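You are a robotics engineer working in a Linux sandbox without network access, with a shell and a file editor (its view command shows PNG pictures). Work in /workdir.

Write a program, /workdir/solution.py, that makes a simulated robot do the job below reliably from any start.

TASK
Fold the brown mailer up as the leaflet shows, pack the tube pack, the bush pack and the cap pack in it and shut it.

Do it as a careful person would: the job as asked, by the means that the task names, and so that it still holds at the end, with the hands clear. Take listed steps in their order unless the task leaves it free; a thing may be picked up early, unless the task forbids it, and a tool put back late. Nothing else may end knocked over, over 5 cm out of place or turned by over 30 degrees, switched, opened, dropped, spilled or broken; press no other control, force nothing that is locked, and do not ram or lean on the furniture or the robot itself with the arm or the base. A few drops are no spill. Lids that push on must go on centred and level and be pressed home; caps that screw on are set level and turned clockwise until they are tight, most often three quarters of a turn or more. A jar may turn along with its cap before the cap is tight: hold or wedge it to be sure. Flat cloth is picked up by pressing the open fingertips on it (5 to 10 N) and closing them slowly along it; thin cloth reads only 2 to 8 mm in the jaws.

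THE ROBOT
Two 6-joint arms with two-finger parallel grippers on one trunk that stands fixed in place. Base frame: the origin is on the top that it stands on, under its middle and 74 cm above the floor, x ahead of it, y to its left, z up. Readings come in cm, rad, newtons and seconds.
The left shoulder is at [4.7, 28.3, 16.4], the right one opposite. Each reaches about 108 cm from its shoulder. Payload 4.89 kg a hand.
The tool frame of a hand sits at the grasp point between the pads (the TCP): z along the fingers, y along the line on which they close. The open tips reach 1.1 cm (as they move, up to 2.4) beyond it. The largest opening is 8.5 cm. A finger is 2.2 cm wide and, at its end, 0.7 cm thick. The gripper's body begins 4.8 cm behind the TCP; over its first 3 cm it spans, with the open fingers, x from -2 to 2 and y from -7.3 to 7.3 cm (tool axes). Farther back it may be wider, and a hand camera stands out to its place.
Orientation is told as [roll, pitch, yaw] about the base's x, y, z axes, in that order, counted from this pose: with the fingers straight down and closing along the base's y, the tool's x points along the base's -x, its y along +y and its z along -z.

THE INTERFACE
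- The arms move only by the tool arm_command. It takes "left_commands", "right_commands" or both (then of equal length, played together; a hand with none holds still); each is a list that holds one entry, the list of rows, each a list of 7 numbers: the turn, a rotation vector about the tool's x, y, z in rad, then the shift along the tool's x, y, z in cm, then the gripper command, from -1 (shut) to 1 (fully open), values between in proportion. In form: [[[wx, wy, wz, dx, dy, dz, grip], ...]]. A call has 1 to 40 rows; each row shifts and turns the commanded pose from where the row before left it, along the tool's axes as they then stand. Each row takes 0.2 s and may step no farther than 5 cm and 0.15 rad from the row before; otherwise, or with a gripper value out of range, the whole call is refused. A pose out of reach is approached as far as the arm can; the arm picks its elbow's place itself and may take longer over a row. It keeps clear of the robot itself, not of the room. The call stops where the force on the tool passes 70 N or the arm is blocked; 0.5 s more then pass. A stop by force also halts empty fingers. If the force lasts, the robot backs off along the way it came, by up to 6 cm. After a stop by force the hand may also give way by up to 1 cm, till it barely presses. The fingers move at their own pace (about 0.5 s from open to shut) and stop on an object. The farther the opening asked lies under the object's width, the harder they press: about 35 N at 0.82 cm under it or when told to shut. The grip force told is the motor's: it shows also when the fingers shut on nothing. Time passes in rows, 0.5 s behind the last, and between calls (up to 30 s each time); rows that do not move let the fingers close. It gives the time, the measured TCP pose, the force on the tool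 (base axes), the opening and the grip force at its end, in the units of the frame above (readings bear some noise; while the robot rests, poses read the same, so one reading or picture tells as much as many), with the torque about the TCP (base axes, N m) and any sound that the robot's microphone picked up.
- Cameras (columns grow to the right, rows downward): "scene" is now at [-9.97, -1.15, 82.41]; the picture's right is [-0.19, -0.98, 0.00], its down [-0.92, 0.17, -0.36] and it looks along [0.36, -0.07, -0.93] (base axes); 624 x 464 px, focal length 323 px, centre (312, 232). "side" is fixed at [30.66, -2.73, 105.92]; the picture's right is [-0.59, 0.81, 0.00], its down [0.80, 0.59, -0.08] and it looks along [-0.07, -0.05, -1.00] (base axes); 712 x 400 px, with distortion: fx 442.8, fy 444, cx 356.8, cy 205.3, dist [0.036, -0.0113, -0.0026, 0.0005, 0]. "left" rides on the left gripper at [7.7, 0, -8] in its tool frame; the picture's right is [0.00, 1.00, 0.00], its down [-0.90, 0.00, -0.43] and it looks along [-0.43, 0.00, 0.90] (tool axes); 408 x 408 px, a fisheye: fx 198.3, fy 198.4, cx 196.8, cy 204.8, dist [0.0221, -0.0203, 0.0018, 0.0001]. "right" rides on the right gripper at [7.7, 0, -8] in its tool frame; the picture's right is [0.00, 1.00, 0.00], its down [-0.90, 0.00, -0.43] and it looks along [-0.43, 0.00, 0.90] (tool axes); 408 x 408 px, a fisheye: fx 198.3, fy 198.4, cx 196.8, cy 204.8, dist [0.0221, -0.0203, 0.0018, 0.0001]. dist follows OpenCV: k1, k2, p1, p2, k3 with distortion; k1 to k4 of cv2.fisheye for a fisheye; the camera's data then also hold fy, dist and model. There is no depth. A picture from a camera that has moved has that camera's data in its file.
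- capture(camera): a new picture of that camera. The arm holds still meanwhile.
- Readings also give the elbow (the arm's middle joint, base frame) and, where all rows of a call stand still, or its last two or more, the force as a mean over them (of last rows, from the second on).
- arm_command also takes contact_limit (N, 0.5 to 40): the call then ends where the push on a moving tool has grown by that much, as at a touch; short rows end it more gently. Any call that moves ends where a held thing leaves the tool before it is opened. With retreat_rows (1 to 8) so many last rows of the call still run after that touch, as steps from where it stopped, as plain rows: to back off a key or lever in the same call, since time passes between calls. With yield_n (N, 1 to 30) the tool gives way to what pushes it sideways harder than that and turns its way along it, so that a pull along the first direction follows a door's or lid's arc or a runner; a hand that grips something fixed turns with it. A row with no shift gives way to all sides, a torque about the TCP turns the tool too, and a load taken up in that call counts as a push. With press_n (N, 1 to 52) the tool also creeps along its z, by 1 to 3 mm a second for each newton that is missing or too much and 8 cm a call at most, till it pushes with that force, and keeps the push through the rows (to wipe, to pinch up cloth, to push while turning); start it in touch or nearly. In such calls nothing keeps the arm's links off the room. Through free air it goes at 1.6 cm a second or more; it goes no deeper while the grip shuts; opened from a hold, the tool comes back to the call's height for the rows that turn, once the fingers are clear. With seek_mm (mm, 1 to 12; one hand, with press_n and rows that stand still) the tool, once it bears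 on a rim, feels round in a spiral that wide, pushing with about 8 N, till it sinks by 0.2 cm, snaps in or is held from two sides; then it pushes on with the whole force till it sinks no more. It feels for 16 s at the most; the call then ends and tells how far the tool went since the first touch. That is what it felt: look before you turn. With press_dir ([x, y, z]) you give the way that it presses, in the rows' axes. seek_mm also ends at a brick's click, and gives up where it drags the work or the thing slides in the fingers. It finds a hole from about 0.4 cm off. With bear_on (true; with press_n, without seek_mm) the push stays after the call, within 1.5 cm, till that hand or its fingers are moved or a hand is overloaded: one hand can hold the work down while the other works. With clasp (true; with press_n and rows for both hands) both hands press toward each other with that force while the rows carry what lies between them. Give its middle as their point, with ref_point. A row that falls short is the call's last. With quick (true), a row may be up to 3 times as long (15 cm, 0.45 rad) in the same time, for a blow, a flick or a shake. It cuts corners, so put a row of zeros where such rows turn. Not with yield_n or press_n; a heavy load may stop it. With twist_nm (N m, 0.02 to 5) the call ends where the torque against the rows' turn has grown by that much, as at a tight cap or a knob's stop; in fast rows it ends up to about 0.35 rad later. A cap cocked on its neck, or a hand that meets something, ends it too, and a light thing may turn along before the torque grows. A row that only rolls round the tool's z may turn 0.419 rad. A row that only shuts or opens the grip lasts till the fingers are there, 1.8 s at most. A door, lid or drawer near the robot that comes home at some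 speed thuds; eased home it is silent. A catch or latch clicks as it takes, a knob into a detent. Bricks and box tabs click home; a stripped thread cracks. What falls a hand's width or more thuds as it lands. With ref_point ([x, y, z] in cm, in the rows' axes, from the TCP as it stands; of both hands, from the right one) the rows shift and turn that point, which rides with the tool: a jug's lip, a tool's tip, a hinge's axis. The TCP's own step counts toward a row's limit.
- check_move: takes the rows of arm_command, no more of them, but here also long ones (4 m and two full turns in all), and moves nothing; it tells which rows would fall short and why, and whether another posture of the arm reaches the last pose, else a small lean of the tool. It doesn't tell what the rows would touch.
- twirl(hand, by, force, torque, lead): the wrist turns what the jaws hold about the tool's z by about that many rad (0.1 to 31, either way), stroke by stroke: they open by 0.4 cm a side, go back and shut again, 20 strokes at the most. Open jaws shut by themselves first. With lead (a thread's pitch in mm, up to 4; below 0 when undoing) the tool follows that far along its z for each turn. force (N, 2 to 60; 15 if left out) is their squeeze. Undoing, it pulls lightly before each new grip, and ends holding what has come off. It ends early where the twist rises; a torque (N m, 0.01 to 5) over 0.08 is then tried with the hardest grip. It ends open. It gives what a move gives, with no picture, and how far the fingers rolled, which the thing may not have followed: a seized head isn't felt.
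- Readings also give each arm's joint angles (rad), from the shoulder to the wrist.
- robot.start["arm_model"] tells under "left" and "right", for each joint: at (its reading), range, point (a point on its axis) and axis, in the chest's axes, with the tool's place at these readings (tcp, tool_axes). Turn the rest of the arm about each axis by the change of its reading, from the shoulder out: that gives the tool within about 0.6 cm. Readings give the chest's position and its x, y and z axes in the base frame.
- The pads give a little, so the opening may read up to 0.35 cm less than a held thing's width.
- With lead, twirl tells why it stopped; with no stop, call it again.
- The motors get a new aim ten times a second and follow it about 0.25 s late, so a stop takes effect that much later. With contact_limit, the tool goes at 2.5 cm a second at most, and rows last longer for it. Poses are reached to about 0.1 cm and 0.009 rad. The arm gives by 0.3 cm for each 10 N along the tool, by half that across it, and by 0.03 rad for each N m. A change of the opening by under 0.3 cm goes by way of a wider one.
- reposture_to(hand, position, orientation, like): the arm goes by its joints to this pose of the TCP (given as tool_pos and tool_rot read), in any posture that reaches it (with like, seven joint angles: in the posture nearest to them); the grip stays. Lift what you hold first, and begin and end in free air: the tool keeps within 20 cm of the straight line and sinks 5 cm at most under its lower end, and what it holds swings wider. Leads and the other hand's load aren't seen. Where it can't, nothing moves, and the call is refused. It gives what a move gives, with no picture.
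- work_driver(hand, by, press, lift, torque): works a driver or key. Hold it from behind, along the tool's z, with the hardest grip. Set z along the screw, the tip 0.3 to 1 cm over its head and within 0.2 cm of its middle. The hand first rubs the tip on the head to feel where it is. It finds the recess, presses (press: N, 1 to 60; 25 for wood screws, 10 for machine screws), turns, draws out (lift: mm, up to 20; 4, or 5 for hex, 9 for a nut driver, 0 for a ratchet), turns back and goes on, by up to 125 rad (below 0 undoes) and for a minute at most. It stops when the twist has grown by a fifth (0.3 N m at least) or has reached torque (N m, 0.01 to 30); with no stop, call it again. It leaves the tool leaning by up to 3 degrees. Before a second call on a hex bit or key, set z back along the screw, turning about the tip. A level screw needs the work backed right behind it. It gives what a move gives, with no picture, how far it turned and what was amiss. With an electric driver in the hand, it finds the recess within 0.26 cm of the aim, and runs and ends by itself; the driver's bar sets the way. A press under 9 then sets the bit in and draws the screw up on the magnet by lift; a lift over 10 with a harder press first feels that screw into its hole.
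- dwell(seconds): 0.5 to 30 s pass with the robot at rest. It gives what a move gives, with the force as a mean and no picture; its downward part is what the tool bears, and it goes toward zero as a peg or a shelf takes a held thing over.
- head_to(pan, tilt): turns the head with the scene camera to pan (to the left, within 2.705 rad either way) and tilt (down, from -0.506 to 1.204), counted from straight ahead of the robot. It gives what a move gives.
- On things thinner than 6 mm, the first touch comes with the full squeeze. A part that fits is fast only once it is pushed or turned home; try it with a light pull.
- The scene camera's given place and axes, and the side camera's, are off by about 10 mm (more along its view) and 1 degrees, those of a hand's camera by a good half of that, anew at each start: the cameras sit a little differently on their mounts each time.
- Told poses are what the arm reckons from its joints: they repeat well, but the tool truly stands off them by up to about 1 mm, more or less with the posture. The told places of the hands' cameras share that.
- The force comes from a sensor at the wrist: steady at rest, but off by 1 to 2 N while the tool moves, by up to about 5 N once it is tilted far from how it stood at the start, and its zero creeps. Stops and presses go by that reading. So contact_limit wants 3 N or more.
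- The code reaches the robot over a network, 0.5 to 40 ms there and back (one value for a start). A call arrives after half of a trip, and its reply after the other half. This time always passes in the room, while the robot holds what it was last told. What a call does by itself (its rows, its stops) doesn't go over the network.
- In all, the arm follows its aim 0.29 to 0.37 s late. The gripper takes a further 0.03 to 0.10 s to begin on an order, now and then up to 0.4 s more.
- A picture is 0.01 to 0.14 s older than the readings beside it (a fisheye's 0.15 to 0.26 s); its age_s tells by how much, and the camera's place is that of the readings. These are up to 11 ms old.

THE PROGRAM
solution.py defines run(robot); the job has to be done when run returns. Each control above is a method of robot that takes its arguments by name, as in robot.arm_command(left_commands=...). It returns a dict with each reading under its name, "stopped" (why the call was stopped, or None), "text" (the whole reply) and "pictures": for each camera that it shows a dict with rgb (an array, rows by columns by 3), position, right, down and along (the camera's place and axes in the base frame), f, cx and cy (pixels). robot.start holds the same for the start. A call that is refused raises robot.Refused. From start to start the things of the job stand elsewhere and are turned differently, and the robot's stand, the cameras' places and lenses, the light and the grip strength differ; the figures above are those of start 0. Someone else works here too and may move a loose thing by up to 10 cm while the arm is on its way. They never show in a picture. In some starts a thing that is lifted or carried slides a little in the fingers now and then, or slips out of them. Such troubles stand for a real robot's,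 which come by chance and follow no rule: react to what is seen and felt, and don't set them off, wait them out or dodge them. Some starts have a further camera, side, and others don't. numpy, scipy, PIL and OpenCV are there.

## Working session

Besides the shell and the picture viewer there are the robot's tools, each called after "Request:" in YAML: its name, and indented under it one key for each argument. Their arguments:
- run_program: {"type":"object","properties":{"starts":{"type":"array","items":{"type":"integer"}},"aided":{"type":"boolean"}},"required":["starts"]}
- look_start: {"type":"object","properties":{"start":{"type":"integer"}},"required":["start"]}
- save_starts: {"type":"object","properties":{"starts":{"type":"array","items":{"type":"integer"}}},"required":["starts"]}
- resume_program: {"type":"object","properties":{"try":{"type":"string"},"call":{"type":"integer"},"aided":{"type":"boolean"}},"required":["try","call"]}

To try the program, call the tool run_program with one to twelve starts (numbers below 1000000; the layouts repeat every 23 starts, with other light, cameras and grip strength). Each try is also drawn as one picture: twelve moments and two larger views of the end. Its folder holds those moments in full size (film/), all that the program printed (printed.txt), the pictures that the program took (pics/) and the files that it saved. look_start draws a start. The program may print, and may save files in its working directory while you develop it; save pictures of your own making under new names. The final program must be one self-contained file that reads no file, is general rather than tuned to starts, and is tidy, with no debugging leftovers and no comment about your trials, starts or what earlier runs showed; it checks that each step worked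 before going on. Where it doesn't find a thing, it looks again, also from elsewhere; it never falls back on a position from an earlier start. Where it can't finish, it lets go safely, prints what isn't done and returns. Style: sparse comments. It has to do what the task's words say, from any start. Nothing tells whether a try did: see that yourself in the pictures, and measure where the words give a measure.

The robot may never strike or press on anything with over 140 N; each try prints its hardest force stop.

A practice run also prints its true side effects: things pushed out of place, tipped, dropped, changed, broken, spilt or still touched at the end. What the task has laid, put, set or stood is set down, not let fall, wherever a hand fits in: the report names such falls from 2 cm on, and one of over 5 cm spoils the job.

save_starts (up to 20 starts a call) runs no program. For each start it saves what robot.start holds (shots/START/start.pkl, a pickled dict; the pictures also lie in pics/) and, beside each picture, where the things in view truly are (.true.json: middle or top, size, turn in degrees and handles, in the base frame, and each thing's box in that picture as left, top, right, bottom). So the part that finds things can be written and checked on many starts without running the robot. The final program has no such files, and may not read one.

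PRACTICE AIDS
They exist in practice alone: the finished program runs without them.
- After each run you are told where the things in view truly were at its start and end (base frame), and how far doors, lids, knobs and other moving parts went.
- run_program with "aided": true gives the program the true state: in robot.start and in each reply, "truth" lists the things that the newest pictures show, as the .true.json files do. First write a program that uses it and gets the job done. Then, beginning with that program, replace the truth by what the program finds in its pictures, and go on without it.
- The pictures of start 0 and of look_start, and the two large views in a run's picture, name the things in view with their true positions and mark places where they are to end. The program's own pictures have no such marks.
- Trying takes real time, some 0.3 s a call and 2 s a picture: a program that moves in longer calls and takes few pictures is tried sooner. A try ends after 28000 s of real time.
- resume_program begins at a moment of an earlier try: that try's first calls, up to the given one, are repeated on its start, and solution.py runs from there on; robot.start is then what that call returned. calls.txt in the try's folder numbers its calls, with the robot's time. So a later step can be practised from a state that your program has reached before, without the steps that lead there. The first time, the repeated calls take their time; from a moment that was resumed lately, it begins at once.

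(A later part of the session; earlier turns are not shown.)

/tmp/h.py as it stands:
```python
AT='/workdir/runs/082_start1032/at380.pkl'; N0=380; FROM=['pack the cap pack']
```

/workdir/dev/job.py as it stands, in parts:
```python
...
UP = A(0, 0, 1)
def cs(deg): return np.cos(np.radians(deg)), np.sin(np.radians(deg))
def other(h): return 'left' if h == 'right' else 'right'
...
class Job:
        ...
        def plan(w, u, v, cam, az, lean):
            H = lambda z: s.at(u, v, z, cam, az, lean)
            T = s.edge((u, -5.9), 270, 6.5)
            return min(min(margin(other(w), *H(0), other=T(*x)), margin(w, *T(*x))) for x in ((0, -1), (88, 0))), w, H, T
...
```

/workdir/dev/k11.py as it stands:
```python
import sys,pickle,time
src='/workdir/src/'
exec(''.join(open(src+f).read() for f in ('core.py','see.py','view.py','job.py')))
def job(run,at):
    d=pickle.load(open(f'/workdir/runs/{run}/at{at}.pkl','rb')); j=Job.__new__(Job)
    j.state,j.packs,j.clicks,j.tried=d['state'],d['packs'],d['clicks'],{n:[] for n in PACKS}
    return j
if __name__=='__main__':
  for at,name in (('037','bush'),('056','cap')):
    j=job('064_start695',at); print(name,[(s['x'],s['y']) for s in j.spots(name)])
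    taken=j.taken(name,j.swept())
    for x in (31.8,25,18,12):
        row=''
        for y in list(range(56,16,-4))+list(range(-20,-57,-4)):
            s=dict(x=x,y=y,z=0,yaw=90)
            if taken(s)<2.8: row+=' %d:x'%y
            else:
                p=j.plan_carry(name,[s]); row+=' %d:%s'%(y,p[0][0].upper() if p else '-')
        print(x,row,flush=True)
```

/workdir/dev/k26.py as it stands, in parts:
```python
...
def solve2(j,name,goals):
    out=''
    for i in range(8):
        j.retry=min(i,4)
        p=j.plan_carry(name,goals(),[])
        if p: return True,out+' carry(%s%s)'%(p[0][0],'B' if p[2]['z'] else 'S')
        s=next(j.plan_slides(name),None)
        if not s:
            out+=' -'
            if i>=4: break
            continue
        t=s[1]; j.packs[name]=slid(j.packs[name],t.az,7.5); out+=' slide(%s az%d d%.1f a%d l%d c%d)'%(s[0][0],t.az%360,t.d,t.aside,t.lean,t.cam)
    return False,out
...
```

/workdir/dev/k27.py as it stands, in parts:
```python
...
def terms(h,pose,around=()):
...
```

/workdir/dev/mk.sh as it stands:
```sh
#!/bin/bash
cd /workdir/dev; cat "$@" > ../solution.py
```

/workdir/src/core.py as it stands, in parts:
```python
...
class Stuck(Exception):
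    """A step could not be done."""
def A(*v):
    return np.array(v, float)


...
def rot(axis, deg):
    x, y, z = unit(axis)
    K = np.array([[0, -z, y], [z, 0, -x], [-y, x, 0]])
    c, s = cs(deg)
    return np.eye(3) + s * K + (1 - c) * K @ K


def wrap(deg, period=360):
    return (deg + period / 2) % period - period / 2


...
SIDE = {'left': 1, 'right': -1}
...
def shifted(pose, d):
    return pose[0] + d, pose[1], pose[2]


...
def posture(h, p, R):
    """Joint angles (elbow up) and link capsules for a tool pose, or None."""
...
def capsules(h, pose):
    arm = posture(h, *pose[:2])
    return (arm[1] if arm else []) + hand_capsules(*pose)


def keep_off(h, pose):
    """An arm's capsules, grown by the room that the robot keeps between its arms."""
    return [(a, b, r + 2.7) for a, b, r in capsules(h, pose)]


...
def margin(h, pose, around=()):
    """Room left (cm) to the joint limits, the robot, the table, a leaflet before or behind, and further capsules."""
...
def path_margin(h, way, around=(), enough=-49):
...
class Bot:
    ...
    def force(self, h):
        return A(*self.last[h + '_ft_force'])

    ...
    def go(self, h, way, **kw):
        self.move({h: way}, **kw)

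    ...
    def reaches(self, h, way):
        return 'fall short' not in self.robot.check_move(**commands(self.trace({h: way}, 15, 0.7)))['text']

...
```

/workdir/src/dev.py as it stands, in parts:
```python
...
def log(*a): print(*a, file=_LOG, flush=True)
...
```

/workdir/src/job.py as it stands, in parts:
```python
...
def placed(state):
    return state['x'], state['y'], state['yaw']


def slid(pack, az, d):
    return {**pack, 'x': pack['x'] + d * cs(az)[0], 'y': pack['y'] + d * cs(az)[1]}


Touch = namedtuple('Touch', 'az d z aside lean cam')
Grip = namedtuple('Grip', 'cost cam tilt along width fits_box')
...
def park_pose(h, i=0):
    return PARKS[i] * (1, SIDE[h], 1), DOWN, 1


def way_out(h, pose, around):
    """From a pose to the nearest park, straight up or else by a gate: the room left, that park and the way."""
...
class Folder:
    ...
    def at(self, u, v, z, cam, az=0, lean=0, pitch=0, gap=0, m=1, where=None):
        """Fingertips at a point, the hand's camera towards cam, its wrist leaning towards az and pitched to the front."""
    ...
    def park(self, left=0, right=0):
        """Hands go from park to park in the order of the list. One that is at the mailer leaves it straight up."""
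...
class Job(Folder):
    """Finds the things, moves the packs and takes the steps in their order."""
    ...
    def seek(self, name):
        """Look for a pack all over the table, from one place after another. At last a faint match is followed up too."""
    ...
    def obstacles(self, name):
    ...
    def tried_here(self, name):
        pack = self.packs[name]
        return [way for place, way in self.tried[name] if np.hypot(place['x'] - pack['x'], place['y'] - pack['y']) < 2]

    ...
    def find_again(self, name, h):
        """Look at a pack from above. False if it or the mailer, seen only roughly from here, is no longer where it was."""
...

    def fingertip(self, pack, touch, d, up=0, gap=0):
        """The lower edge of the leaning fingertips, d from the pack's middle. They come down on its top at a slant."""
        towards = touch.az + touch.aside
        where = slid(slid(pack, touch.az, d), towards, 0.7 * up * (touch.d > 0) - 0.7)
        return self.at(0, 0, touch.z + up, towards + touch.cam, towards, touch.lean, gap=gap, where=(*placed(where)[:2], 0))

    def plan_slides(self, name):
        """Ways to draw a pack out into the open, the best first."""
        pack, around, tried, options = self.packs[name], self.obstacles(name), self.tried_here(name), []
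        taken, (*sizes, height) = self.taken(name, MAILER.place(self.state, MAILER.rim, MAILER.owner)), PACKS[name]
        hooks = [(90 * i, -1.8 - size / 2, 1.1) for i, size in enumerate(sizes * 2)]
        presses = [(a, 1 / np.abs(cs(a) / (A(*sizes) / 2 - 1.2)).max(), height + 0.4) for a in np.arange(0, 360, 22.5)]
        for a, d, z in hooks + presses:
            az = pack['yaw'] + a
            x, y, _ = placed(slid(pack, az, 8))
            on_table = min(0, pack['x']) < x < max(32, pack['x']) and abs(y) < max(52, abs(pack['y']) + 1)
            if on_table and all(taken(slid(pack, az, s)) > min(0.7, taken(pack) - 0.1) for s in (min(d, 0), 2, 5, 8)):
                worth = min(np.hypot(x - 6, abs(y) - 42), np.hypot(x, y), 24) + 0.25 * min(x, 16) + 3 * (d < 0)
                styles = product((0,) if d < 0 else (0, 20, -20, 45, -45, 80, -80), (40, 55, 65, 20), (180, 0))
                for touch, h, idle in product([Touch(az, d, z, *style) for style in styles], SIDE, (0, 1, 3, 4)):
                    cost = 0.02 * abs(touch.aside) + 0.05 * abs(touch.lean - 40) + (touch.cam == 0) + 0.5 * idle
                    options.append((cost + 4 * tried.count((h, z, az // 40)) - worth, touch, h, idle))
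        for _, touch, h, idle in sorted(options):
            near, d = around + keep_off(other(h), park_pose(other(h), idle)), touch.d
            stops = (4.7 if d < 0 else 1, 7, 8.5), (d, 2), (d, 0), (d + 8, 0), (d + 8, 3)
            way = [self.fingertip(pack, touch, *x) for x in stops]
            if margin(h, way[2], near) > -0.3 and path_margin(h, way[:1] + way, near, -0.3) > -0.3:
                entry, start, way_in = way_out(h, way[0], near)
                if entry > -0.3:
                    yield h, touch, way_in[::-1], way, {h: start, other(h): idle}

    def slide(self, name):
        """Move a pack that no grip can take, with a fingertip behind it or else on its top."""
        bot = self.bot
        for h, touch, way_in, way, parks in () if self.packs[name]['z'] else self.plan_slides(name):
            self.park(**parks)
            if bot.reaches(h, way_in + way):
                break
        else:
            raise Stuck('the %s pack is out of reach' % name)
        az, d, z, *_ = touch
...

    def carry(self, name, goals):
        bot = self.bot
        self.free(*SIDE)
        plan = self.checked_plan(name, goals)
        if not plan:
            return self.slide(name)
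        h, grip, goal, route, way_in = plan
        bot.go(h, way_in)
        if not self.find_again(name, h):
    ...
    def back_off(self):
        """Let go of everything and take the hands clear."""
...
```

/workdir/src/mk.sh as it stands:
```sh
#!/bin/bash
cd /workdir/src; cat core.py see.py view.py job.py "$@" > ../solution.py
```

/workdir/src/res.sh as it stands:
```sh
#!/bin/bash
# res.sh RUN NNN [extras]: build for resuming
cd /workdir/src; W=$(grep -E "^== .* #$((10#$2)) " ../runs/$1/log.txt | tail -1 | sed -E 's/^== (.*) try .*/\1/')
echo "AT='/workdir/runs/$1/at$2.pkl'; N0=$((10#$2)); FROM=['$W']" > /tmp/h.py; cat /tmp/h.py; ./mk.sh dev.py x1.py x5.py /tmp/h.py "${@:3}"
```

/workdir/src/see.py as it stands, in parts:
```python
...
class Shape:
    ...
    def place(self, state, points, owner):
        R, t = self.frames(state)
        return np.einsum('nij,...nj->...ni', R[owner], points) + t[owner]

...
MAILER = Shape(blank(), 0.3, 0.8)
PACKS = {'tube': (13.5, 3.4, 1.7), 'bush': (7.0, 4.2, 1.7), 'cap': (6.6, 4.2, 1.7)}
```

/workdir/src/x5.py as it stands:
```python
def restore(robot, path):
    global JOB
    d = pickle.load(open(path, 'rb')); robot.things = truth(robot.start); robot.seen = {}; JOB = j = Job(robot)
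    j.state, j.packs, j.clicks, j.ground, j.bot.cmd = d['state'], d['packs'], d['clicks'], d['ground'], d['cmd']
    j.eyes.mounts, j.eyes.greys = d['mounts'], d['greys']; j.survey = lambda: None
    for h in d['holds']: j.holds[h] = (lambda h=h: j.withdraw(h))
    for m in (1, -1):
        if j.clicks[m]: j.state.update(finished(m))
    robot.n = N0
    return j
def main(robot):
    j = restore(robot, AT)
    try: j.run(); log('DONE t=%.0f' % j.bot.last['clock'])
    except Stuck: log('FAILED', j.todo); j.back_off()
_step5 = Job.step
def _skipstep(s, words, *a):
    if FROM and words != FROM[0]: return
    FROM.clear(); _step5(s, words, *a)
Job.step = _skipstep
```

Request:
resume_program:
  try: "082_start1032"
  call: 380
  aided: true

```text
start 1032: the program ran to its end; ended at 659 s after 163 calls; force stops 0; side effects: none; picture: runs/087_start1032/film.png
truly, at the start (base frame, cm): brown mailer middle [14.5, 8.3, 0.2], turned -81.0 degrees; tube pack middle [27.1, 36.3, 0.9], turned 84.0 degrees; brown mailer inside top [14.9, 8.4, 0.3], turned -81.0 degrees; bush pack middle [29.8, -13.9, 0.9], turned 74.0 degrees; cap pack middle [14.6, -28.3, 0.9], turned 18.0 degrees; leaflet middle [57.0, 14.0, 13.3], turned -94.0 degrees; supply carton middle [63.5, -41.0, 5.0], turned -94.0 degrees; brown mailer tuck flap middle [41.0, 12.7, 0.2], turned to -0.0 degrees (shut 90.0, open 0.0); brown mailer left lid wing middle [30.6, 22.8, 0.2], turned to 0.0 degrees (shut 90.0, open 0.0); brown mailer lid middle [32.4, 11.3, 0.2], turned to -0.0 degrees (shut 90.0, open 0.0); bench bin middle [63.5, 61.0, 3.0], turned -87.0 degrees; brown mailer right lid wing middle [34.4, -0.1, 0.2], turned to 0.0 degrees (shut 90.0, open 0.0)
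truly, at the end (base frame, cm): brown mailer middle [29.5, 0.1, 0.2], turned 89.0 degrees; tube pack middle [25.4, 0.1, 1.2], turned -91.0 degrees; brown mailer inside top [29.1, 0.1, 0.3], turned 89.0 degrees; bush pack middle [30.3, 4.3, 1.2], turned 90.0 degrees; cap pack middle [9.6, -34.5, 0.9], turned 1.0 degrees; brown mailer left lid wing middle [22.2, -11.4, 12.4], turned to 0.2 degrees (shut 90.0, open 0.0); brown mailer left back ear middle [25.7, -9.9, 3.5], turned to 89.5 degrees (shut 90.0, open 0.0); brown mailer left outer wall middle [29.3, -10.3, 3.4], turned to 89.5 degrees (shut 90.0, open 0.0); brown mailer left wall top middle [29.3, -9.9, 6.7], turned to 88.3 degrees (shut 90.0, open 0.0); brown mailer left inner wall middle [29.3, -9.6, 3.5], turned to 91.1 degrees (shut 90.0, open 0.0); brown mailer left front ear middle [32.9, -10.0, 3.5], turned to 89.6 degrees (shut 90.0, open 0.0); brown mailer back wall middle [23.2, 0.2, 3.4], turned to 84.3 degrees (shut 90.0, open 0.0); brown mailer lid middle [22.3, 0.2, 12.3], turned to 0.0 degrees (shut 90.0, open 0.0); brown mailer front wall middle [35.7, 0.0, 3.4], turned to 83.8 degrees (shut 90.0, open 0.0); brown mailer tuck flap middle [21.5, 0.2, 20.9], turned to 1.0 degrees (shut 90.0, open 0.0); supply carton middle [63.5, -41.0, 5.0], turned -94.0 degrees
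truly, parts that move: brown mailer tuck flap turns from 90 (shut) to 0 (open) degrees: -0 at the start, -0 to 1 on the way, 1 at the end; brown mailer left lid wing turns from 90 (shut) to 0 (open) degrees: 0 at the start, 0 to 0.2 on the way, 0.2 at the end; brown mailer lid turns from 90 (shut) to 0 (open) degrees: -0 at the start, -0 to -0 on the way, 0 at the end; brown mailer right lid wing turns from 90 (shut) to 0 (open) degrees: 0 at the start, 0 to 0.7 on the way, 0.7 at the end; brown mailer right wall top turns from 90 (shut) to 0 (open) degrees: 83.1 at the start, 83.1 to 83.1 on the way, 83.1 at the end; brown mailer front wall turns from 90 (shut) to 0 (open) degrees: 83.8 at the start, 83.8 to 83.8 on the way, 83.8 at the end; brown mailer right front ear turns from 90 (shut) to 0 (open) degrees: 89.5 at the start, 89.5 to 89.5 on the way, 89.5 at the end; brown mailer right inner wall turns from 90 (shut) to 0 (open) degrees: 96.2 at the start, 96.2 to 96.2 on the way, 96.2 at the end
```

```bash
cd /workdir; grep -v -E '^#|MARGIN' runs/087_start1032/log.txt | cut -c1-230 | head -60
```

```text
-110  z2.2 r10.4 (-3.5,-9.7) m1.2 | z4.0 r10.4 (-3.5,-9.7) m0.7 |  row 5 (row 5: the arm would meet the robot's body; short by 0.6 cm and 0.0 rad; n
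-90  z2.2 r10.0 (0.0,-10.0) m0.8 | z4.0 r10.2 (0.0,-10.2) m0.5 |  row 5 (row 5: the arm would meet the robot's body; short by 0.3 cm and 0.0 rad; n
-70  z2.2 r10.8 (3.7,-10.1) m1.5 | z4.0 r10.8 (3.7,-10.1) m1.1 |  row 5 (row 5: the arm would meet the robot's body; short by 0.4 cm and 0.0 rad; n
-55  z2.2 r10.6 (6.1,-8.7) m1.4 | z4.0 r10.6 (6.1,-8.7) m0.9 |  row 3 (row 3: the arm would meet the robot's body; short by 0.4 cm and 0.0 rad; n
-45  z2.2 r10.2 (7.2,-7.2) m1.0 | z4.0 r10.2 (7.2,-7.2) m0.5 |  row 3 (row 3: the arm would meet the robot's body; short by 0.5 cm and 0.0 rad; n
-35  z2.2 r9.5 (7.8,-5.5) m0.4 | z4.0 r9.8 (8.0,-5.6) m0.1 |  row 3 (row 3: the arm would meet the robot's body; short by 0.4 cm and 0.0 rad; n
-20  z2.2 r10.6 (9.9,-3.6) m1.4 | z4.0 r10.6 (9.9,-3.6) m0.9 |  row 3 (row 3: the arm would meet the robot's body; short by 0.4 cm and 0.0 rad; n
0  z2.2 r10.8 (10.8,0.0) m1.5 | z4.0 r10.8 (10.8,0.0) m1.1 |  row 3 (row 3: the arm would meet the robot's body; short by 0.4 cm and 0.0 rad; n
20  z2.2 r9.5 (9.0,3.3) m0.4 | z4.0 r9.5 (9.0,3.3) m-0.1 |  row 3 (row 3: the arm would meet the robot's body; short by 0.5 cm and 0.0 rad; n
35  z2.2 r10.4 (8.5,5.9) m1.2 | z4.0 r10.4 (8.5,5.9) m0.7 |  row 3 (row 3: the arm would meet the robot's body; short by 0.4 cm and 0.0 rad; n
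45  z2.2 r10.8 (7.6,7.6) m1.5 | z4.0 r10.8 (7.6,7.6) m1.1 |  row 3 (row 3: the arm would meet the robot's body; short by 0.4 cm and 0.0 rad; n
55  z2.2 r10.8 (6.2,8.8) m1.5 | z4.0 r10.8 (6.2,8.8) m1.1 |  row 3 (row 3: the arm would meet the robot's body; short by 0.4 cm and 0.0 rad; n
70  z2.2 r10.4 (3.5,9.7) m1.2 | z4.0 r10.4 (3.5,9.7) m0.7 |  row 3 (row 3: the arm would meet the robot's body; short by 0.6 cm and 0.0 rad; n
90  z2.2 r10.2 (0.0,10.2) m1.0 | z4.0 r10.2 (0.0,10.2) m0.5 |  row 3 (row 3: the arm would meet the robot's body; short by 0.5 cm and 0.0 rad; n
110  z2.2 r13.0 (-4.4,12.2) m0.4 | z4.0 r13.0 (-4.4,12.2) m0.2 |  row 4, 5 (row 4: the arm would meet the robot's body; short by 5.2 cm and 0.279 r
130  z2.2 r13.0 (-8.4,10.0) m0.9 | z4.0 r13.0 (-8.4,10.0) m0.5 |  row 3, 4, 5 (row 3: the arm would meet the robot's body; short by 2.3 cm and 0.12
real 51
```

```bash
cd /workdir; python3 - <<'E'
p='src/job.py'; s=open(p).read()
a=s.index("    def fingertip(self"); b=s.index("    def carry(self")
s=s[:a]+'''    def fingertip(self, pack, touch, d, up=0, gap=0):
        """The lower edge of the leaning fingertips, d along a slide. They come down on a pack's top at a slant."""
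        towards = touch.az + touch.aside
        where = slid(slid(pack, touch.az, d), towards, 0.7 * up * touch.on_top - 0.6)
        x, y, _ = rot(UP, pack['yaw']) @ A(*touch.spot, 0) + placed(where)
        z = up + (2.2 if touch.on_top else 1.1)
        return self.at(0, 0, z, towards + touch.cam, towards, touch.lean, gap=gap, where=(x, y, 0))

    def pulls(self, name):
        """Directions in which a pack is free to slide and the spots to draw it by, the most promising first."""
        pack, half, tried, found = self.packs[name], A(*PACKS[name][:2]) / 2, self.tried_here(name), []
        taken = self.taken(name, MAILER.place(self.state, MAILER.rim, MAILER.owner))
        for a, rim in [(a, None) for a in range(0, 360, 90)] + list(product(np.arange(0, 360, 22.5), (1, 0.55))):
            az, ahead = pack['yaw'] + a, A(*cs(a))
            if rim:
                corners = [np.clip(side * half, rim - half - 0.7 * ahead.clip(-1, 0), half - rim - 0.7 * ahead.clip(0, 1))
                           for side in product((1, -1), repeat=2)]
                spot = max(corners, key=lambda c: elbow_room(*rot(UP, pack['yaw']) @ A(*c, 0) + placed(pack)))
            else:
                spot = -ahead * (half + 1.9)
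            x, y, _ = placed(slid(pack, az, 8))
            on_table = min(0, pack['x']) < x < max(32, pack['x']) and abs(y) < max(52, abs(pack['y']) + 1)
            way = (2, 5, 8) if rim else (-np.hypot(*spot), 2, 5, 8)
            if on_table and all(taken(slid(pack, az, d)) > min(0.7, taken(pack) - 0.1) for d in way):
                worth = min(elbow_room(x, y), 24) + 0.25 * min(x, 16) + 6 * (rim or 1.5) - 4 * tried.count(int(az // 40))
                found.append((worth, az, tuple(spot), bool(rim)))
        return [pull[1:] for pull in sorted(found, reverse=True)]

    def plan_slide(self, name, az, spot, on_top):
        pack, around = self.packs[name], self.obstacles(name)
        styles = product((60, 40, 20), (0, 25, -25, 50, -50, 80, -80)) if on_top else product((40, 20), (0,))
        for (lean, aside), cam, idle, h in product(styles, (180, 0), (0, 1, 3, 4), SIDE):
            touch, near = Touch(az, spot, on_top, aside, lean, cam), around + keep_off(other(h), park_pose(other(h), idle))
            stops = (0 if on_top else np.hypot(*spot) + 4.7, 7, 8.5), (0, 2), (0, 0), (8, 0), (8, 3)
            way = [self.fingertip(pack, touch, *stop) for stop in stops]
            if margin(h, way[2], near) > 0 and path_margin(h, way[:1] + way, near, -0.3) > -0.3:
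                entry, start, way_in = way_out(h, way[0], near)
                if entry > -0.3:
                    return h, touch, way_in[::-1], way, {h: start, other(h): idle}
        return None

    def slide(self, name):
        """Move a pack that no grip can take, with a fingertip behind it or else on its top."""
        bot, pulls = self.bot, [] if self.packs[name]['z'] else self.pulls(name)
        shut = lambda: bot.go(h, [(*bot.cmd[h][:2], -1)] * 3)
        for h, touch, way_in, way, parks in filter(None, (self.plan_slide(name, *pull) for pull in pulls)):
            self.park(**parks)
            shut()  # The robot checks a way with the jaws as they stand.
            if bot.reaches(h, way_in + way[:3] + [self.fingertip(self.packs[name], touch, d) for d in (1, 2, 4, 8)]):
                break
        else:
            raise Stuck('the %s pack is out of reach' % name)
        self.tried[name].append((dict(self.packs[name]), int(touch.az // 40)))
        bot.go(h, way_in)
        if not self.find_again(name, h):
            raise Stuck('the %s pack is not seen where it was' % name)
        pack = self.packs[name]
        tip = lambda *x: self.fingertip(pack, touch, *x)
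        shut()
        bot.go(h, [tip(0, 2)] * 2, step=2)
        bot.go(h, [tip(0)], step=0.3, contact_limit=5)
        for _ in range(4 * touch.on_top):
            if bot.force(h)[2] < 5:
                bot.go(h, [shifted(bot.cmd[h], -0.25 * UP)] * 2)
        bot.go(h, [shifted(bot.cmd[h], 8 * A(*cs(touch.az), 0))], step=0.5)
        bot.go(h, [tip(7.5, 3), way_in[-1]], step=2)
        self.packs[name] = slid(pack, touch.az, 7.5)
        self.find_again(name, h)
        self.park()

'''+s[b:]
s=s.replace("Touch = namedtuple('Touch', 'az d z aside lean cam')","""def elbow_room(x, y, *_):
    \"\"\"Distance from the robot's feet.\"\"\"
    return min(np.hypot(x - 6, abs(y) - 42), np.hypot(x, y))


Touch = namedtuple('Touch', 'az spot on_top aside lean cam')""")
open(p,'w').write(s)
p='dev/k26.py'; s=open(p).read()
s=s.replace("        j.retry=min(i,4)\n","").replace("s=next(j.plan_slides(name),None)","s=next((s for s in filter(None,(j.plan_slide(name,*q) for q in j.pulls(name))) if min(elbow_room(*(w[0]+2.4*w[1][:,2])) for w in [j.fingertip(j.packs[name],s[1],d) for d in (0,1,2,4)])>10.3),None)").replace("            if i>=4: break\n            continue\n","            break\n")
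s=s.replace("' slide(%s az%d d%.1f a%d l%d c%d)'%(s[0][0],t.az%360,t.d,t.aside,t.lean,t.cam)","' slide(%s az%d %s a%d l%d c%d)'%(s[0][0],t.az%360,np.round(t.spot,1),t.aside,t.lean,t.cam)")
open(p,'w').write(s)
E
(timeout 500 python3 dev/k26.py 1 20 > /tmp/a.txt 2>&1 & timeout 500 python3 dev/k26.py 2 20 > /tmp/b.txt 2>&1; wait); cat /tmp/a.txt /tmp/b.txt | grep -v -E "r[0-9.]+  carry"
```

```text
(False, ' -') 9.990589141845703
OK  5 0 cap late 2,34,85 r9.4  slide(l az265 [-1.6  1.1] a-25 l40 c0) carry(lS) 3s
BAD 25 1 cap late 3,35,136 r8.0  - 7s
OK  96 8 cap late 8,34,163 r8.7  slide(l az343 [-2.   1.6] a-80 l60 c180) carry(lS) 4s
OK  107 8 cap late 10,33,136 r9.4  slide(l az315 [-1.6  1.1] a-50 l60 c180) carry(lS) 1s
OK  109 14 tube late 14,-40,-51 r8.0  slide(r az16 [5.5 0.1] a-50 l60 c180) carry(rS) 2s
OK  132 0 cap late 4,33,61 r9.1  slide(l az286 [-1.8 -0.6] a0 l40 c0) carry(lS) 2s
OK  157 22 bush late 16,44,59 r10.2  slide(l az13 [ 2.  -0.6] a25 l60 c180) carry(lS) 2s
BAD 212 1 cap late 5,34,154 r8.1  - 9s
OK  213 8 cap late 12,36,137 r8.8  slide(l az316 [-2.   1.6] a25 l60 c180) carry(lS) 3s
(False, ' -') 10.063092947006226
OK  9 2 cap late 1,34,-79 r9.4  slide(l az280 [ 1.6 -1.1] a-50 l40 c0) carry(lS) 2s
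OK  28 2 cap late 9,34,-76 r8.9  slide(l az351 [2.  0.5] a-25 l60 c180) carry(lS) 2s
BAD 46 19 cap late 10,35,11 r8.0  - 11s
OK  58 0 tube late 12,-36,136 r8.6  slide(r az45 [-6.2 -0.4] a0 l60 c180) carry(lS) 3s
OK  74 0 cap late 9,32,52 r10.1  slide(l az299 [-2.  -0.5] a-25 l40 c0) carry(lS) 2s
OK  78 19 cap late 13,36,19 r8.7  slide(l az311 [ 2.5 -0.9] a0 l60 c180) carry(lS) 2s
BAD 87 9 cap late 13,-38,105 r7.8  - 14s
OK  110 6 cap late 15,46,62 r10.2  slide(l az17 [ 1.8 -0.6] a25 l60 c180) carry(lS) 2s
BAD 116 0 tube late 12,-39,126 r7.3  - 9s
OK  127 14 cap late 7,33,-46 r9.4  slide(l az291 [ 1.7 -0.8] a-25 l40 c0) carry(rS) 2s
BAD 133 9 cap late 12,-38,117 r7.7  - 14s
OK  181 0 cap late 9,32,60 r10.4  slide(l az307 [-2.  -0.5] a-50 l40 c180) carry(lS) 2s
OK  203 8 cap late 9,33,158 r9.0  slide(l az337 [-1.6  1.1] a-80 l60 c180) carry(lS) 2s
BAD 204 19 cap late 7,34,13 r7.7  - 12s
```

```bash
cd /workdir/src; cat x10.py; head -5 ../runs/079_start1020/log.txt | cut -c1-150; wc -l ../runs/079_start1020/calls.txt; cat > x11.py <<'E'
def main(robot):
    j = restore(robot, AT); bot = j.bot; pulls = Job.pulls
    for name, top, rim, want in (('bush', True, 1, 180), ('bush', True, 0.55, -60), ('bush', False, 0, 0), ('tube', True, 1, 90), ('tube', True, 0.55, 180), ('tube', False, 0, 90), ('tube', False, 0, 0)):
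        half = A(*PACKS[name][:2]) / 2
        P = [p for p in pulls(j, name) if p[2] == top and (not top or abs((half - np.abs(p[1])).min() - rim) < 0.25)]
        P.sort(key=lambda p: abs(wrap(p[0] - want))); j.pulls = lambda name: P
        before = dict(j.packs[name]); plan = next(filter(None, (j.plan_slide(name, *p) for p in P)))
        log('==', name, np.round(placed(before), 1), plan[0], 'az%.0f' % plan[1].az, np.round(plan[1].spot, 1), plan[1][2:])
        try: j.slide(name)
        except Stuck: j.back_off()
        if not j.packs[name]: j.seek(name)
        log('   moved', np.round(A(*placed(j.packs[name])) - placed(before), 1))
E
./res.sh 080_start1032 079 x11.py
```

```text
def main(robot):
    global JOB
    robot.things = {}; robot.seen = {}; JOB = j = Job(robot); bot = j.bot; out = []
    j.state = dict(x=29.7, y=0.2, yaw=90); j.packs = {}
    for h, parks in (('left', dict(left=0, right=0)), ('right', dict(left=4, right=0)), ('right', dict(left=3, right=0))):
        j.park(**parks); near = keep_off(other(h), bot.cmd[other(h)])
        for phi, (lean, side), cam, gap in product((-150, -120, -90, -60, -30, 0, 30, 60), ((0, 0), (20, 0), (40, 0), (55, 0), (40, 50), (40, -50)), (180, 0, 90, 270), (0, 7)):
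            tip = lambda r, z: j.at(0, 0, z, phi + side + cam, phi + side, lean, gap=gap, where=(6 + r * cs(phi)[0], 42 + r * cs(phi)[1], 0))
            z = 1.7 if not gap else 0.8
            rs = np.arange(19, 6, -0.5)
            if margin(h, tip(19, z), near) < 0 or margin(h, tip(15, z), near) < -1: continue
            entry, start, way_in = way_out(h, tip(19, 9), near)
            if entry < -0.3: continue
            P = bot.trace({h: way_in[::-1] + [tip(19, z)]}, 25, 1.0)[h]; n = len(P) - 1
            if n > 14: continue
            P += [tip(r, z) for r in rs[1:]]
            try: t = robot.check_move(**commands({h: P}))['text']
            except robot.Refused as e: log('refused', e); continue
            m = re.search(r'\(row (\d+): ([^;]*)', t)
            k = int(m[1]) - n if m else len(rs)
            model = next((r for r in rs if margin(h, tip(r, z), near) < -0.3), 6)
            out.append(dict(h=h, parks=parks, phi=phi, lean=lean, side=side, cam=cam, gap=gap, k=k, why=m and m[2], model=model, poses=P[n:], other=bot.cmd[other(h)], text=t))
    pickle.dump(out, open('probe.pkl', 'wb')); log(len(out))
#4 look 0 q0.86 err 0.01,0.06,0.1   @29.7,0.2,89 FE+=90 BE+=90 O+=90 T+=84 I+=95 FE-=90 BE-=90 O-=90 T-=89 I-=91 
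== pack cap try 0 #4 t=591
#5 park+7 l r   
#6 inspect+3 l FR=84 BA=84   
#10 look 1 q0.90 err 0.05,-0.00,0.1   
444 ../runs/079_start1020/calls.txt
AT='/workdir/runs/080_start1032/at079.pkl'; N0=79; FROM=['move the cap pack aside']
```

Request:
resume_program:
  try: "080_start1032"
  call: 79
  aided: true

```text
start 1032: the program ran to its end; ended at 372 s after 144 calls; force stops 0; side effects: none; picture: runs/088_start1032/film.png
truly, at the start (base frame, cm): brown mailer middle [14.5, 8.3, 0.2], turned -81.0 degrees; tube pack middle [27.1, 36.3, 0.9], turned 84.0 degrees; brown mailer inside top [14.9, 8.4, 0.3], turned -81.0 degrees; bush pack middle [29.8, -13.9, 0.9], turned 74.0 degrees; cap pack middle [14.6, -28.3, 0.9], turned 18.0 degrees; leaflet middle [57.0, 14.0, 13.3], turned -94.0 degrees; supply carton middle [63.5, -41.0, 5.0], turned -94.0 degrees; brown mailer tuck flap middle [41.0, 12.7, 0.2], turned to -0.0 degrees (shut 90.0, open 0.0); brown mailer left lid wing middle [30.6, 22.8, 0.2], turned to 0.0 degrees (shut 90.0, open 0.0); brown mailer lid middle [32.4, 11.3, 0.2], turned to -0.0 degrees (shut 90.0, open 0.0); bench bin middle [63.5, 61.0, 3.0], turned -87.0 degrees; brown mailer right lid wing middle [34.4, -0.1, 0.2], turned to 0.0 degrees (shut 90.0, open 0.0)
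truly, at the end (base frame, cm): brown mailer middle [13.2, 8.8, 0.2], turned -84.0 degrees; tube pack middle [28.0, 38.9, 0.9], turned 94.0 degrees; brown mailer inside top [13.6, 8.8, 0.3], turned -84.0 degrees; bush pack middle [27.5, -34.4, 0.9], turned 90.0 degrees; cap pack middle [9.6, -34.5, 0.9], turned 1.0 degrees; brown mailer left lid wing middle [30.2, 22.1, 0.2], turned to 0.0 degrees (shut 90.0, open 0.0); leaflet middle [57.0, 14.0, 13.3], turned -94.0 degrees; brown mailer tuck flap middle [39.8, 11.4, 0.2], turned to 0.0 degrees (shut 90.0, open 0.0); brown mailer left back ear middle [20.9, 22.2, 0.2], turned to 0.0 degrees (shut 90.0, open 0.0); brown mailer lid middle [31.2, 10.6, 0.2], turned to 0.0 degrees (shut 90.0, open 0.0); supply carton middle [63.5, -41.0, 5.0], turned -94.0 degrees; brown mailer back wall middle [22.3, 9.7, 0.2], turned to -0.0 degrees (shut 90.0, open 0.0); brown mailer left wall top middle [11.5, 25.9, 0.2], turned to -0.0 degrees (shut 90.0, open 0.0); brown mailer left inner wall middle [11.2, 29.4, 0.2], turned to -0.0 degrees (shut 90.0, open 0.0); brown mailer left outer wall middle [11.9, 22.3, 0.2], turned to 0.0 degrees (shut 90.0, open 0.0); brown mailer right inner wall middle [15.2, -11.8, 0.2], turned to 0.0 degrees (shut 90.0, open 0.0)
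truly, parts that move: brown mailer tuck flap turns from 90 (shut) to 0 (open) degrees: -0 at the start, -0 to -0 on the way, 0 at the end; brown mailer left lid wing turns from 90 (shut) to 0 (open) degrees: 0 at the start, 0 to 0 on the way, 0 at the end; brown mailer lid turns from 90 (shut) to 0 (open) degrees: -0 at the start, -0 to -0 on the way, 0 at the end; brown mailer right lid wing turns from 90 (shut) to 0 (open) degrees: 0 at the start, 0 to 0 on the way, 0 at the end; brown mailer left back ear turns from 90 (shut) to 0 (open) degrees: 0 at the start, 0 to 0 on the way, 0 at the end; brown mailer back wall turns from 90 (shut) to 0 (open) degrees: -0 at the start, -0 to -0 on the way, -0 at the end; brown mailer left wall top turns from 90 (shut) to 0 (open) degrees: 0 at the start, 0 to 0 on the way, -0 at the end; brown mailer right inner wall turns from 90 (shut) to 0 (open) degrees: 0 at the start, 0 to 0 on the way, 0 at the end
```

```bash
cd /workdir; F='^#[0-9]+ [a-z_<>]+\+[0-9]+( [lr]( op[0-9.]+)?)+ *$'; grep -v -E "$F| look " runs/088_start1032/log.txt | cut -c1-150 | head -90
```

```text
== bush [ 32.  -34.4  90. ] left az180 [ 2.5 -1.1] (True, -50, 60, 180)
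#80 park+7 l r e0.3,-0.1,-0.2 @14.5,8.3,-81   
   find bush 0 31.9,-34.5,90 err 0.20,-0.15,0.0 z0.9
   MARGIN slide+18 left 3 5 0.2 [ 31.1 -29.8   5.4]
   MARGIN slide+19 left 9 10 0.2 [ 32.  -30.9   3.4]
   STOP stopped in row 9 (left hand): the force on the tool changed by as much as was asked; the c
#90 slide+19 l F1,0,3   
   MARGIN slide+22 left 2 3 0.1 [ 31.9 -30.8   3.6]
#91 slide+22 l e-0.1,0.1,0.2 F0,2,7   
   MARGIN slide+23 left 0 17 0.1 [ 31.9 -30.8   3.6]
#92 slide+23 l e0.0,0.1,0.2 F4,1,6 @13.2,8.8,-84   
   MARGIN slide+24 left 2 7 0.3 [ 23.2 -29.3   6.4]
   find bush 1 None None
   find bush 1 23.4,-34.7,94 err -0.35,-0.25,4.5 z0.9
#99 park+7 l r e-0.3,-0.1,0.1   
   moved [-8.6 -0.2  4.5]
== bush [ 23.4 -34.7  94.5] right az297 [ 3.  -1.3] (True, 0, 60, 180)
   MARGIN slide+12 right 20 21 0.3 [ 26.9 -36.3   9.8]
#103 slide+12 r F3,3,2   
   find bush 2 23.9,-34.3,93 err 0.10,0.10,3.0 z0.9
   MARGIN slide+17 right 0 4 0.3 [ 26.9 -36.3   9.8]
#108 slide+17 r F3,3,2   
#109 slide+18 r F4,2,2   
   STOP stopped in row 9 (right hand): the force on the tool changed by as much as was asked; the 
#110 slide+19 r F3,3,3   
#111 slide+22 r F4,3,12   
#112 slide+23 r e-0.1,0.3,0.2 F1,9,16   
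   MARGIN slide+24 right 6 7 0.3 [ 26.9 -36.3   9.8]
#113 slide+24 r F3,2,3   
   find bush 3 None None
   find bush 3 None None
   MARGIN park+7 right 0 20 0.3 [ 26.9 -36.3   9.8]
   find bush 4 27.2,-41.4,90 err -0.15,0.10,0.0 z0.9
   moved [ 3.8 -6.7 -4.5]
== bush [ 27.2 -41.4  90. ] left az90 [-5.4 -0. ] (False, 0, 40, 180)
#129 slide+12 l e-0.1,0.2,-0.3   
   find bush 5 27.4,-41.6,90 err 0.05,-0.15,0.0 z0.9
#137 slide+23 l F1,-1,5   
   find bush 6 27.6,-34.6,90 err 0.15,-0.25,0.0 z0.9
   moved [0.4 6.8 0. ]
== tube [27.3 36.3 82.5] left az82 [-5.8 -0.7] (True, -25, 60, 180)
#147 slide+12 l e-0.2,-0.1,-0.0   
   find tube 7 None None
   find tube 7 None None
   STUCK the tube pack is not seen where it was
   find tube 8 27.2,36.3,82 err 0.15,0.00,-1.5 z0.9
   moved [-0.1  0.   0. ]
== tube [27.2 36.3 82.5] right az150 [-6.2 -1.2] (True, 80, 40, 180)
#164 slide+12 r F3,0,1   
   find tube 9 27.1,36.2,82 err 0.05,-0.10,-1.5 z0.9
#169 slide+17 r F3,0,1   
   STOP stopped in row 9 (right hand): the force on the tool changed by as much as was asked; the 
#171 slide+19 r F2,1,2   
#172 slide+22 r F3,3,7   
   MARGIN slide+23 right 16 17 0.0 [20.  33.2  3.9]
#173 slide+23 r e0.1,-0.2,0.2 F5,-1,6   
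   MARGIN slide+24 right 0 8 0.0 [20.  33.2  3.9]
   find tube 10 20.7,39.9,78 err 0.00,-0.15,-1.0 z0.9
   moved [-6.5  3.6 -4.5]
== tube [20.7 39.9 78. ] right az348 [0.  3.6] (False, 0, 40, 180)
   find tube 11 20.8,40.1,78 err 0.05,0.05,-1.0 z0.9
#190 slide+18 r e0.2,-0.0,0.2   
#191 slide+19 r e0.2,-0.0,1.9   
   find tube 12 None None
   find tube 12 20.7,40.0,76 err -0.01,0.04,-2.5 z0.9
#198 park+7 l r e0.1,0.1,0.3   
   moved [-0.   0.2 -1.5]
== tube [20.7 40.  76.5] right az346 [0.  3.6] (False, 0, 40, 180)
#202 slide+12 r e0.1,-0.1,-0.4   
   find tube 13 20.7,40.1,78 err 0.04,0.09,-1.0 z0.9
#208 slide+18 r e0.3,-0.0,0.2   
   find tube 14 None None
   find tube 14 None None
#216 park+7 l r e-0.2,-0.1,-0.1   
   find tube 15 28.2,39.0,93 err 0.20,0.05,-1.0 z0.9
   moved [ 7.5 -1.1 16.5]
real 324
```

```bash
cd /workdir; cat > dev/k28.py <<'E'
exec(open('/workdir/dev/k27.py').read().rsplit("if __name__",1)[0])
j=job('080_start1032','079'); p=dict(x=31.9,y=-34.5,yaw=90,z=0)
for lean in (60,55,50):
  t=Touch(180,(2.5,-1.1),True,-50,lean,180)
  for d in (0,8):
    w=j.fingertip(p,t,d,0.2); print(lean,d,terms('left',w,j.obstacles('bush')),np.round(posture('left',*w[:2])[0],2),[(np.round(min(a,b,key=lambda v:v[2]),0).tolist(),round(min(a[2],b[2])-r,1)) for a,b,r in capsules('left',w)[4:11]])
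E
python3 dev/k28.py; ls runs/088_start1032/film | head -3; sed -n '88,94p' runs/088_start1032/calls.txt
```

```text
60 0 lim5 0.2 [ 1.12  0.92  1.76  3.71  1.79 -3.02] [([28.0, -5.0, 7.0], np.float64(3.3)), ([29.0, -4.0, 7.0], np.float64(3.1)), ([16.0, -10.0, 6.0], np.float64(2.3)), ([25.0, -23.0, 10.0], np.float64(5.7)), ([29.0, -24.0, 8.0], np.float64(4.6)), ([26.0, -26.0, 8.0], np.float64(4.6)), ([26.0, -24.0, 14.0], np.float64(11.4))]
60 8 lim5 1.6 [ 1.25  0.9   1.8   3.72  1.9  -2.94] [([21.0, -6.0, 7.0], np.float64(3.4)), ([23.0, -5.0, 7.0], np.float64(3.2)), ([9.0, -9.0, 6.0], np.float64(2.4)), ([17.0, -23.0, 10.0], np.float64(5.7)), ([21.0, -24.0, 8.0], np.float64(4.6)), ([18.0, -26.0, 8.0], np.float64(4.6)), ([18.0, -24.0, 14.0], np.float64(11.4))]
55 0 lim5 0.5 [ 1.12  0.87  1.76  3.58  1.77 -3.  ] [([28.0, -5.0, 10.0], np.float64(5.8)), ([30.0, -4.0, 10.0], np.float64(5.6)), ([16.0, -10.0, 9.0], np.float64(4.7)), ([26.0, -23.0, 11.0], np.float64(6.8)), ([29.0, -25.0, 8.0], np.float64(5.4)), ([27.0, -27.0, 8.0], np.float64(5.4)), ([27.0, -24.0, 15.0], np.float64(12.3))]
55 8 lim5 2.1 [ 1.25  0.85  1.8   3.58  1.87 -2.92] [([21.0, -6.0, 10.0], np.float64(5.9)), ([23.0, -5.0, 10.0], np.float64(5.7)), ([9.0, -9.0, 9.0], np.float64(4.9)), ([18.0, -23.0, 11.0], np.float64(6.8)), ([21.0, -25.0, 8.0], np.float64(5.4)), ([19.0, -27.0, 8.0], np.float64(5.4)), ([19.0, -24.0, 15.0], np.float64(12.3))]
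50 0 lim5 0.7 [ 1.11  0.83  1.75  3.44  1.75 -2.99] [([29.0, -5.0, 12.0], np.float64(8.1)), ([30.0, -4.0, 12.0], np.float64(7.9)), ([17.0, -10.0, 11.0], np.float64(7.2)), ([26.0, -24.0, 12.0], np.float64(7.8)), ([29.0, -25.0, 9.0], np.float64(6.1)), ([27.0, -27.0, 9.0], np.float64(6.1)), ([27.0, -25.0, 15.0], np.float64(13.2))]
50 8 lim5 2.5 [ 1.24  0.81  1.79  3.44  1.85 -2.9 ] [([22.0, -6.0, 12.0], np.float64(8.3)), ([24.0, -6.0, 12.0], np.float64(8.1)), ([10.0, -10.0, 11.0], np.float64(7.3)), ([18.0, -24.0, 12.0], np.float64(7.8)), ([21.0, -25.0, 9.0], np.float64(6.1)), ([19.0, -27.0, 9.0], np.float64(6.1)), ([19.0, -25.0, 15.0], np.float64(13.2))]
00_112s.png
01_131s.png
02_146s.png
88 134.4 s arm_command
89 135.9 s arm_command
90 138.4 s arm_command
91 139.5 s arm_command
92 143.4 s arm_command
93 145.3 s arm_command
94 146.3 s dwell
```

```bash
cd /workdir; python3 - <<'E'
p='src/job.py'; s=open(p).read()
old=s[s.index("    def plan_slide(self"):s.index("    def slide(self")]
new='''    def plan_slide(self, name, az, spot, on_top):
        pack, around = self.packs[name], self.obstacles(name)
        styles = product((52, 40, 20), (0, 25, -25, 50, -50, 80, -80)) if on_top else product((40, 20), (0,))
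        for (lean, aside), cam, idle, h in product(styles, (180, 0), (0, 1, 3, 4), SIDE):
            touch, near = Touch(az, spot, on_top, aside, lean, cam), around + keep_off(other(h), park_pose(other(h), idle))
            way = [self.fingertip(pack, touch, *stop) for stop in ((0, 2), (0, 0), (8, 0), (8, 3))]
            if margin(h, way[1], near) > 0:
                x, y, _ = placed(slid(pack, az + aside, 4 + np.abs(cs(az + aside - pack['yaw'])) @ PACKS[name][:2] / 2))
                hover = self.at(0, 0, 8.7, az + aside + cam, az + aside, lean, gap=8.5, where=(x, y, 0))
                if path_margin(h, [hover, hover, *way, hover], near, -0.3) > -0.3:
                    entry, start, way_in = way_out(h, hover, near)
                    if entry > -0.3:
                        return h, touch, way_in[::-1], {h: start, other(h): idle}
        return None

'''
s=s.replace(old,new)
s=s.replace("for h, touch, way_in, way, parks in filter(None,","for h, touch, way_in, parks in filter(None,")
s=s.replace("""        shut = lambda: bot.go(h, [(*bot.cmd[h][:2], -1)] * 3)
""","""        shut = lambda: bot.go(h, [(*bot.cmd[h][:2], -1)] * 3)
        tip = lambda *x: self.fingertip(self.packs[name], touch, *x)
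""")
s=s.replace("if bot.reaches(h, way_in + way[:3] + [self.fingertip(self.packs[name], touch, d) for d in (1, 2, 4, 8)]):","if bot.reaches(h, [*way_in, tip(0, 2), *map(tip, (0, 1, 2, 4, 8))]):")
s=s.replace("""        pack = self.packs[name]
        tip = lambda *x: self.fingertip(pack, touch, *x)
        shut()
""","""        shut()
""")
s=s.replace("""        bot.go(h, [tip(7.5, 3), way_in[-1]], step=2)
        self.packs[name] = slid(pack, touch.az, 7.5)
        self.find_again(name, h)
        self.park()
""","""        bot.go(h, [tip(7.5, 3), (*way_in[-1][:2], -1)], step=2)
        self.packs[name] = None
        self.park()
""")
open(p,'w').write(s)
E
sed -n '/def slide/,/def carry/p' src/job.py; sed -n '/def clear_away/,/def slots/p' src/job.py
```

```text
    def slide(self, name):
        """Move a pack that no grip can take, with a fingertip behind it or else on its top."""
        bot, pulls = self.bot, [] if self.packs[name]['z'] else self.pulls(name)
        shut = lambda: bot.go(h, [(*bot.cmd[h][:2], -1)] * 3)
        tip = lambda *x: self.fingertip(self.packs[name], touch, *x)
        for h, touch, way_in, parks in filter(None, (self.plan_slide(name, *pull) for pull in pulls)):
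            self.park(**parks)
            shut()  # The robot checks a way with the jaws as they stand.
            if bot.reaches(h, [*way_in, tip(0, 2), *map(tip, (0, 1, 2, 4, 8))]):
                break
        else:
            raise Stuck('the %s pack is out of reach' % name)
        self.tried[name].append((dict(self.packs[name]), int(touch.az // 40)))
        bot.go(h, way_in)
        if not self.find_again(name, h):
            raise Stuck('the %s pack is not seen where it was' % name)
        shut()
        bot.go(h, [tip(0, 2)] * 2, step=2)
        bot.go(h, [tip(0)], step=0.3, contact_limit=5)
        for _ in range(4 * touch.on_top):
            if bot.force(h)[2] < 5:
                bot.go(h, [shifted(bot.cmd[h], -0.25 * UP)] * 2)
        bot.go(h, [shifted(bot.cmd[h], 8 * A(*cs(touch.az), 0))], step=0.5)
        bot.go(h, [tip(7.5, 3), (*way_in[-1][:2], -1)], step=2)
        self.packs[name] = None
        self.park()

    def carry(self, name, goals):
    def clear_away(self, name):
        if not self.packs[name]:
            self.seek(name)
        if not self.out_of_way(name):
            self.carry(name, self.spots(name))

    def out_of_way(self, name):
        if not self.packs[name]:
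            return False
        now, least = (cKDTree(P[:, :2]).query(outline(name, self.packs[name])[:, :2])[0].min()
                      for P in (MAILER.place(self.state, MAILER.rim, MAILER.owner), self.swept()))
        return least > np.clip(now - 0.2, 0.6, 1.2)

    def slots(self, name):
```

```bash
cd /workdir/src; cat x9.py; head -8 ../runs/079_start1020/log.txt | cut -c1-100; tail -3 ../runs/079_start1020/log.txt | cut -c1-100; tail -12 ../runs/079_start1020/solution.py | cut -c1-160; grep -n -E "^ *3[0-9][0-9] " ../runs/079_start1020/calls.txt | awk '$2>588 && $2<593' 
```

```text
def main(robot):
    global JOB
    robot.things = {}; robot.seen = {}; JOB = j = Job(robot)
    d = pickle.load(open('/workdir/runs/077_start1020/at312.pkl', 'rb'))
    j.state, j.packs, j.clicks, j.eyes.mounts, j.eyes.greys = d['state'], d['packs'], d['clicks'], d['mounts'], d['greys']
    j.packs['cap'] = None; j.look()
    j.step('pack cap', lambda: j.pack('cap'), lambda: j.packed('cap'))
#4 look 0 q0.86 err 0.01,0.06,0.1   @29.7,0.2,89 FE+=90 BE+=90 O+=90 T+=84 I+=95 FE-=90 BE-=90 O-=90
== pack cap try 0 #4 t=591
#5 park+7 l r   
#6 inspect+3 l FR=84 BA=84   
#10 look 1 q0.90 err 0.05,-0.00,0.1   
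   find tube 1 25.9,0.2,88 err 0.15,-0.00,-0.5 z1.2
   find bush 1 30.6,4.5,90 err 0.00,-0.05,0.0 z1.2
   find cap 1 None None
   find bush 11 30.7,3.7,94 err 0.00,-0.06,0.5 z1.2
   find cap 11 31.4,-4.8,92 err 0.00,-0.01,0.5 z1.2
real 140
def main(robot):
    global JOB
    robot.things = {}; robot.seen = {}; JOB = Job(robot)
    try: JOB.run(); log('DONE t=%.0f' % JOB.bot.last['clock'])
    except Stuck: log('FAILED', JOB.todo); JOB.back_off()
def main(robot):
    global JOB
    robot.things = {}; robot.seen = {}; JOB = j = Job(robot)
    d = pickle.load(open('/workdir/runs/077_start1020/at312.pkl', 'rb'))
    j.state, j.packs, j.clicks, j.eyes.mounts, j.eyes.greys = d['state'], d['packs'], d['clicks'], d['mounts'], d['greys']
    j.packs['cap'] = None; j.look()
    j.step('pack cap', lambda: j.pack('cap'), lambda: j.packed('cap'))
351:351 589.8 s arm_command
352:352 590.8 s dwell
353:353 590.9 s capture
354:354 591.0 s capture
355:355 591.1 s capture
356:356 592.6 s arm_command
```

```bash
cd /workdir/src; ./mk.sh dev.py x1.py x9.py
```

```text
(no output)
```

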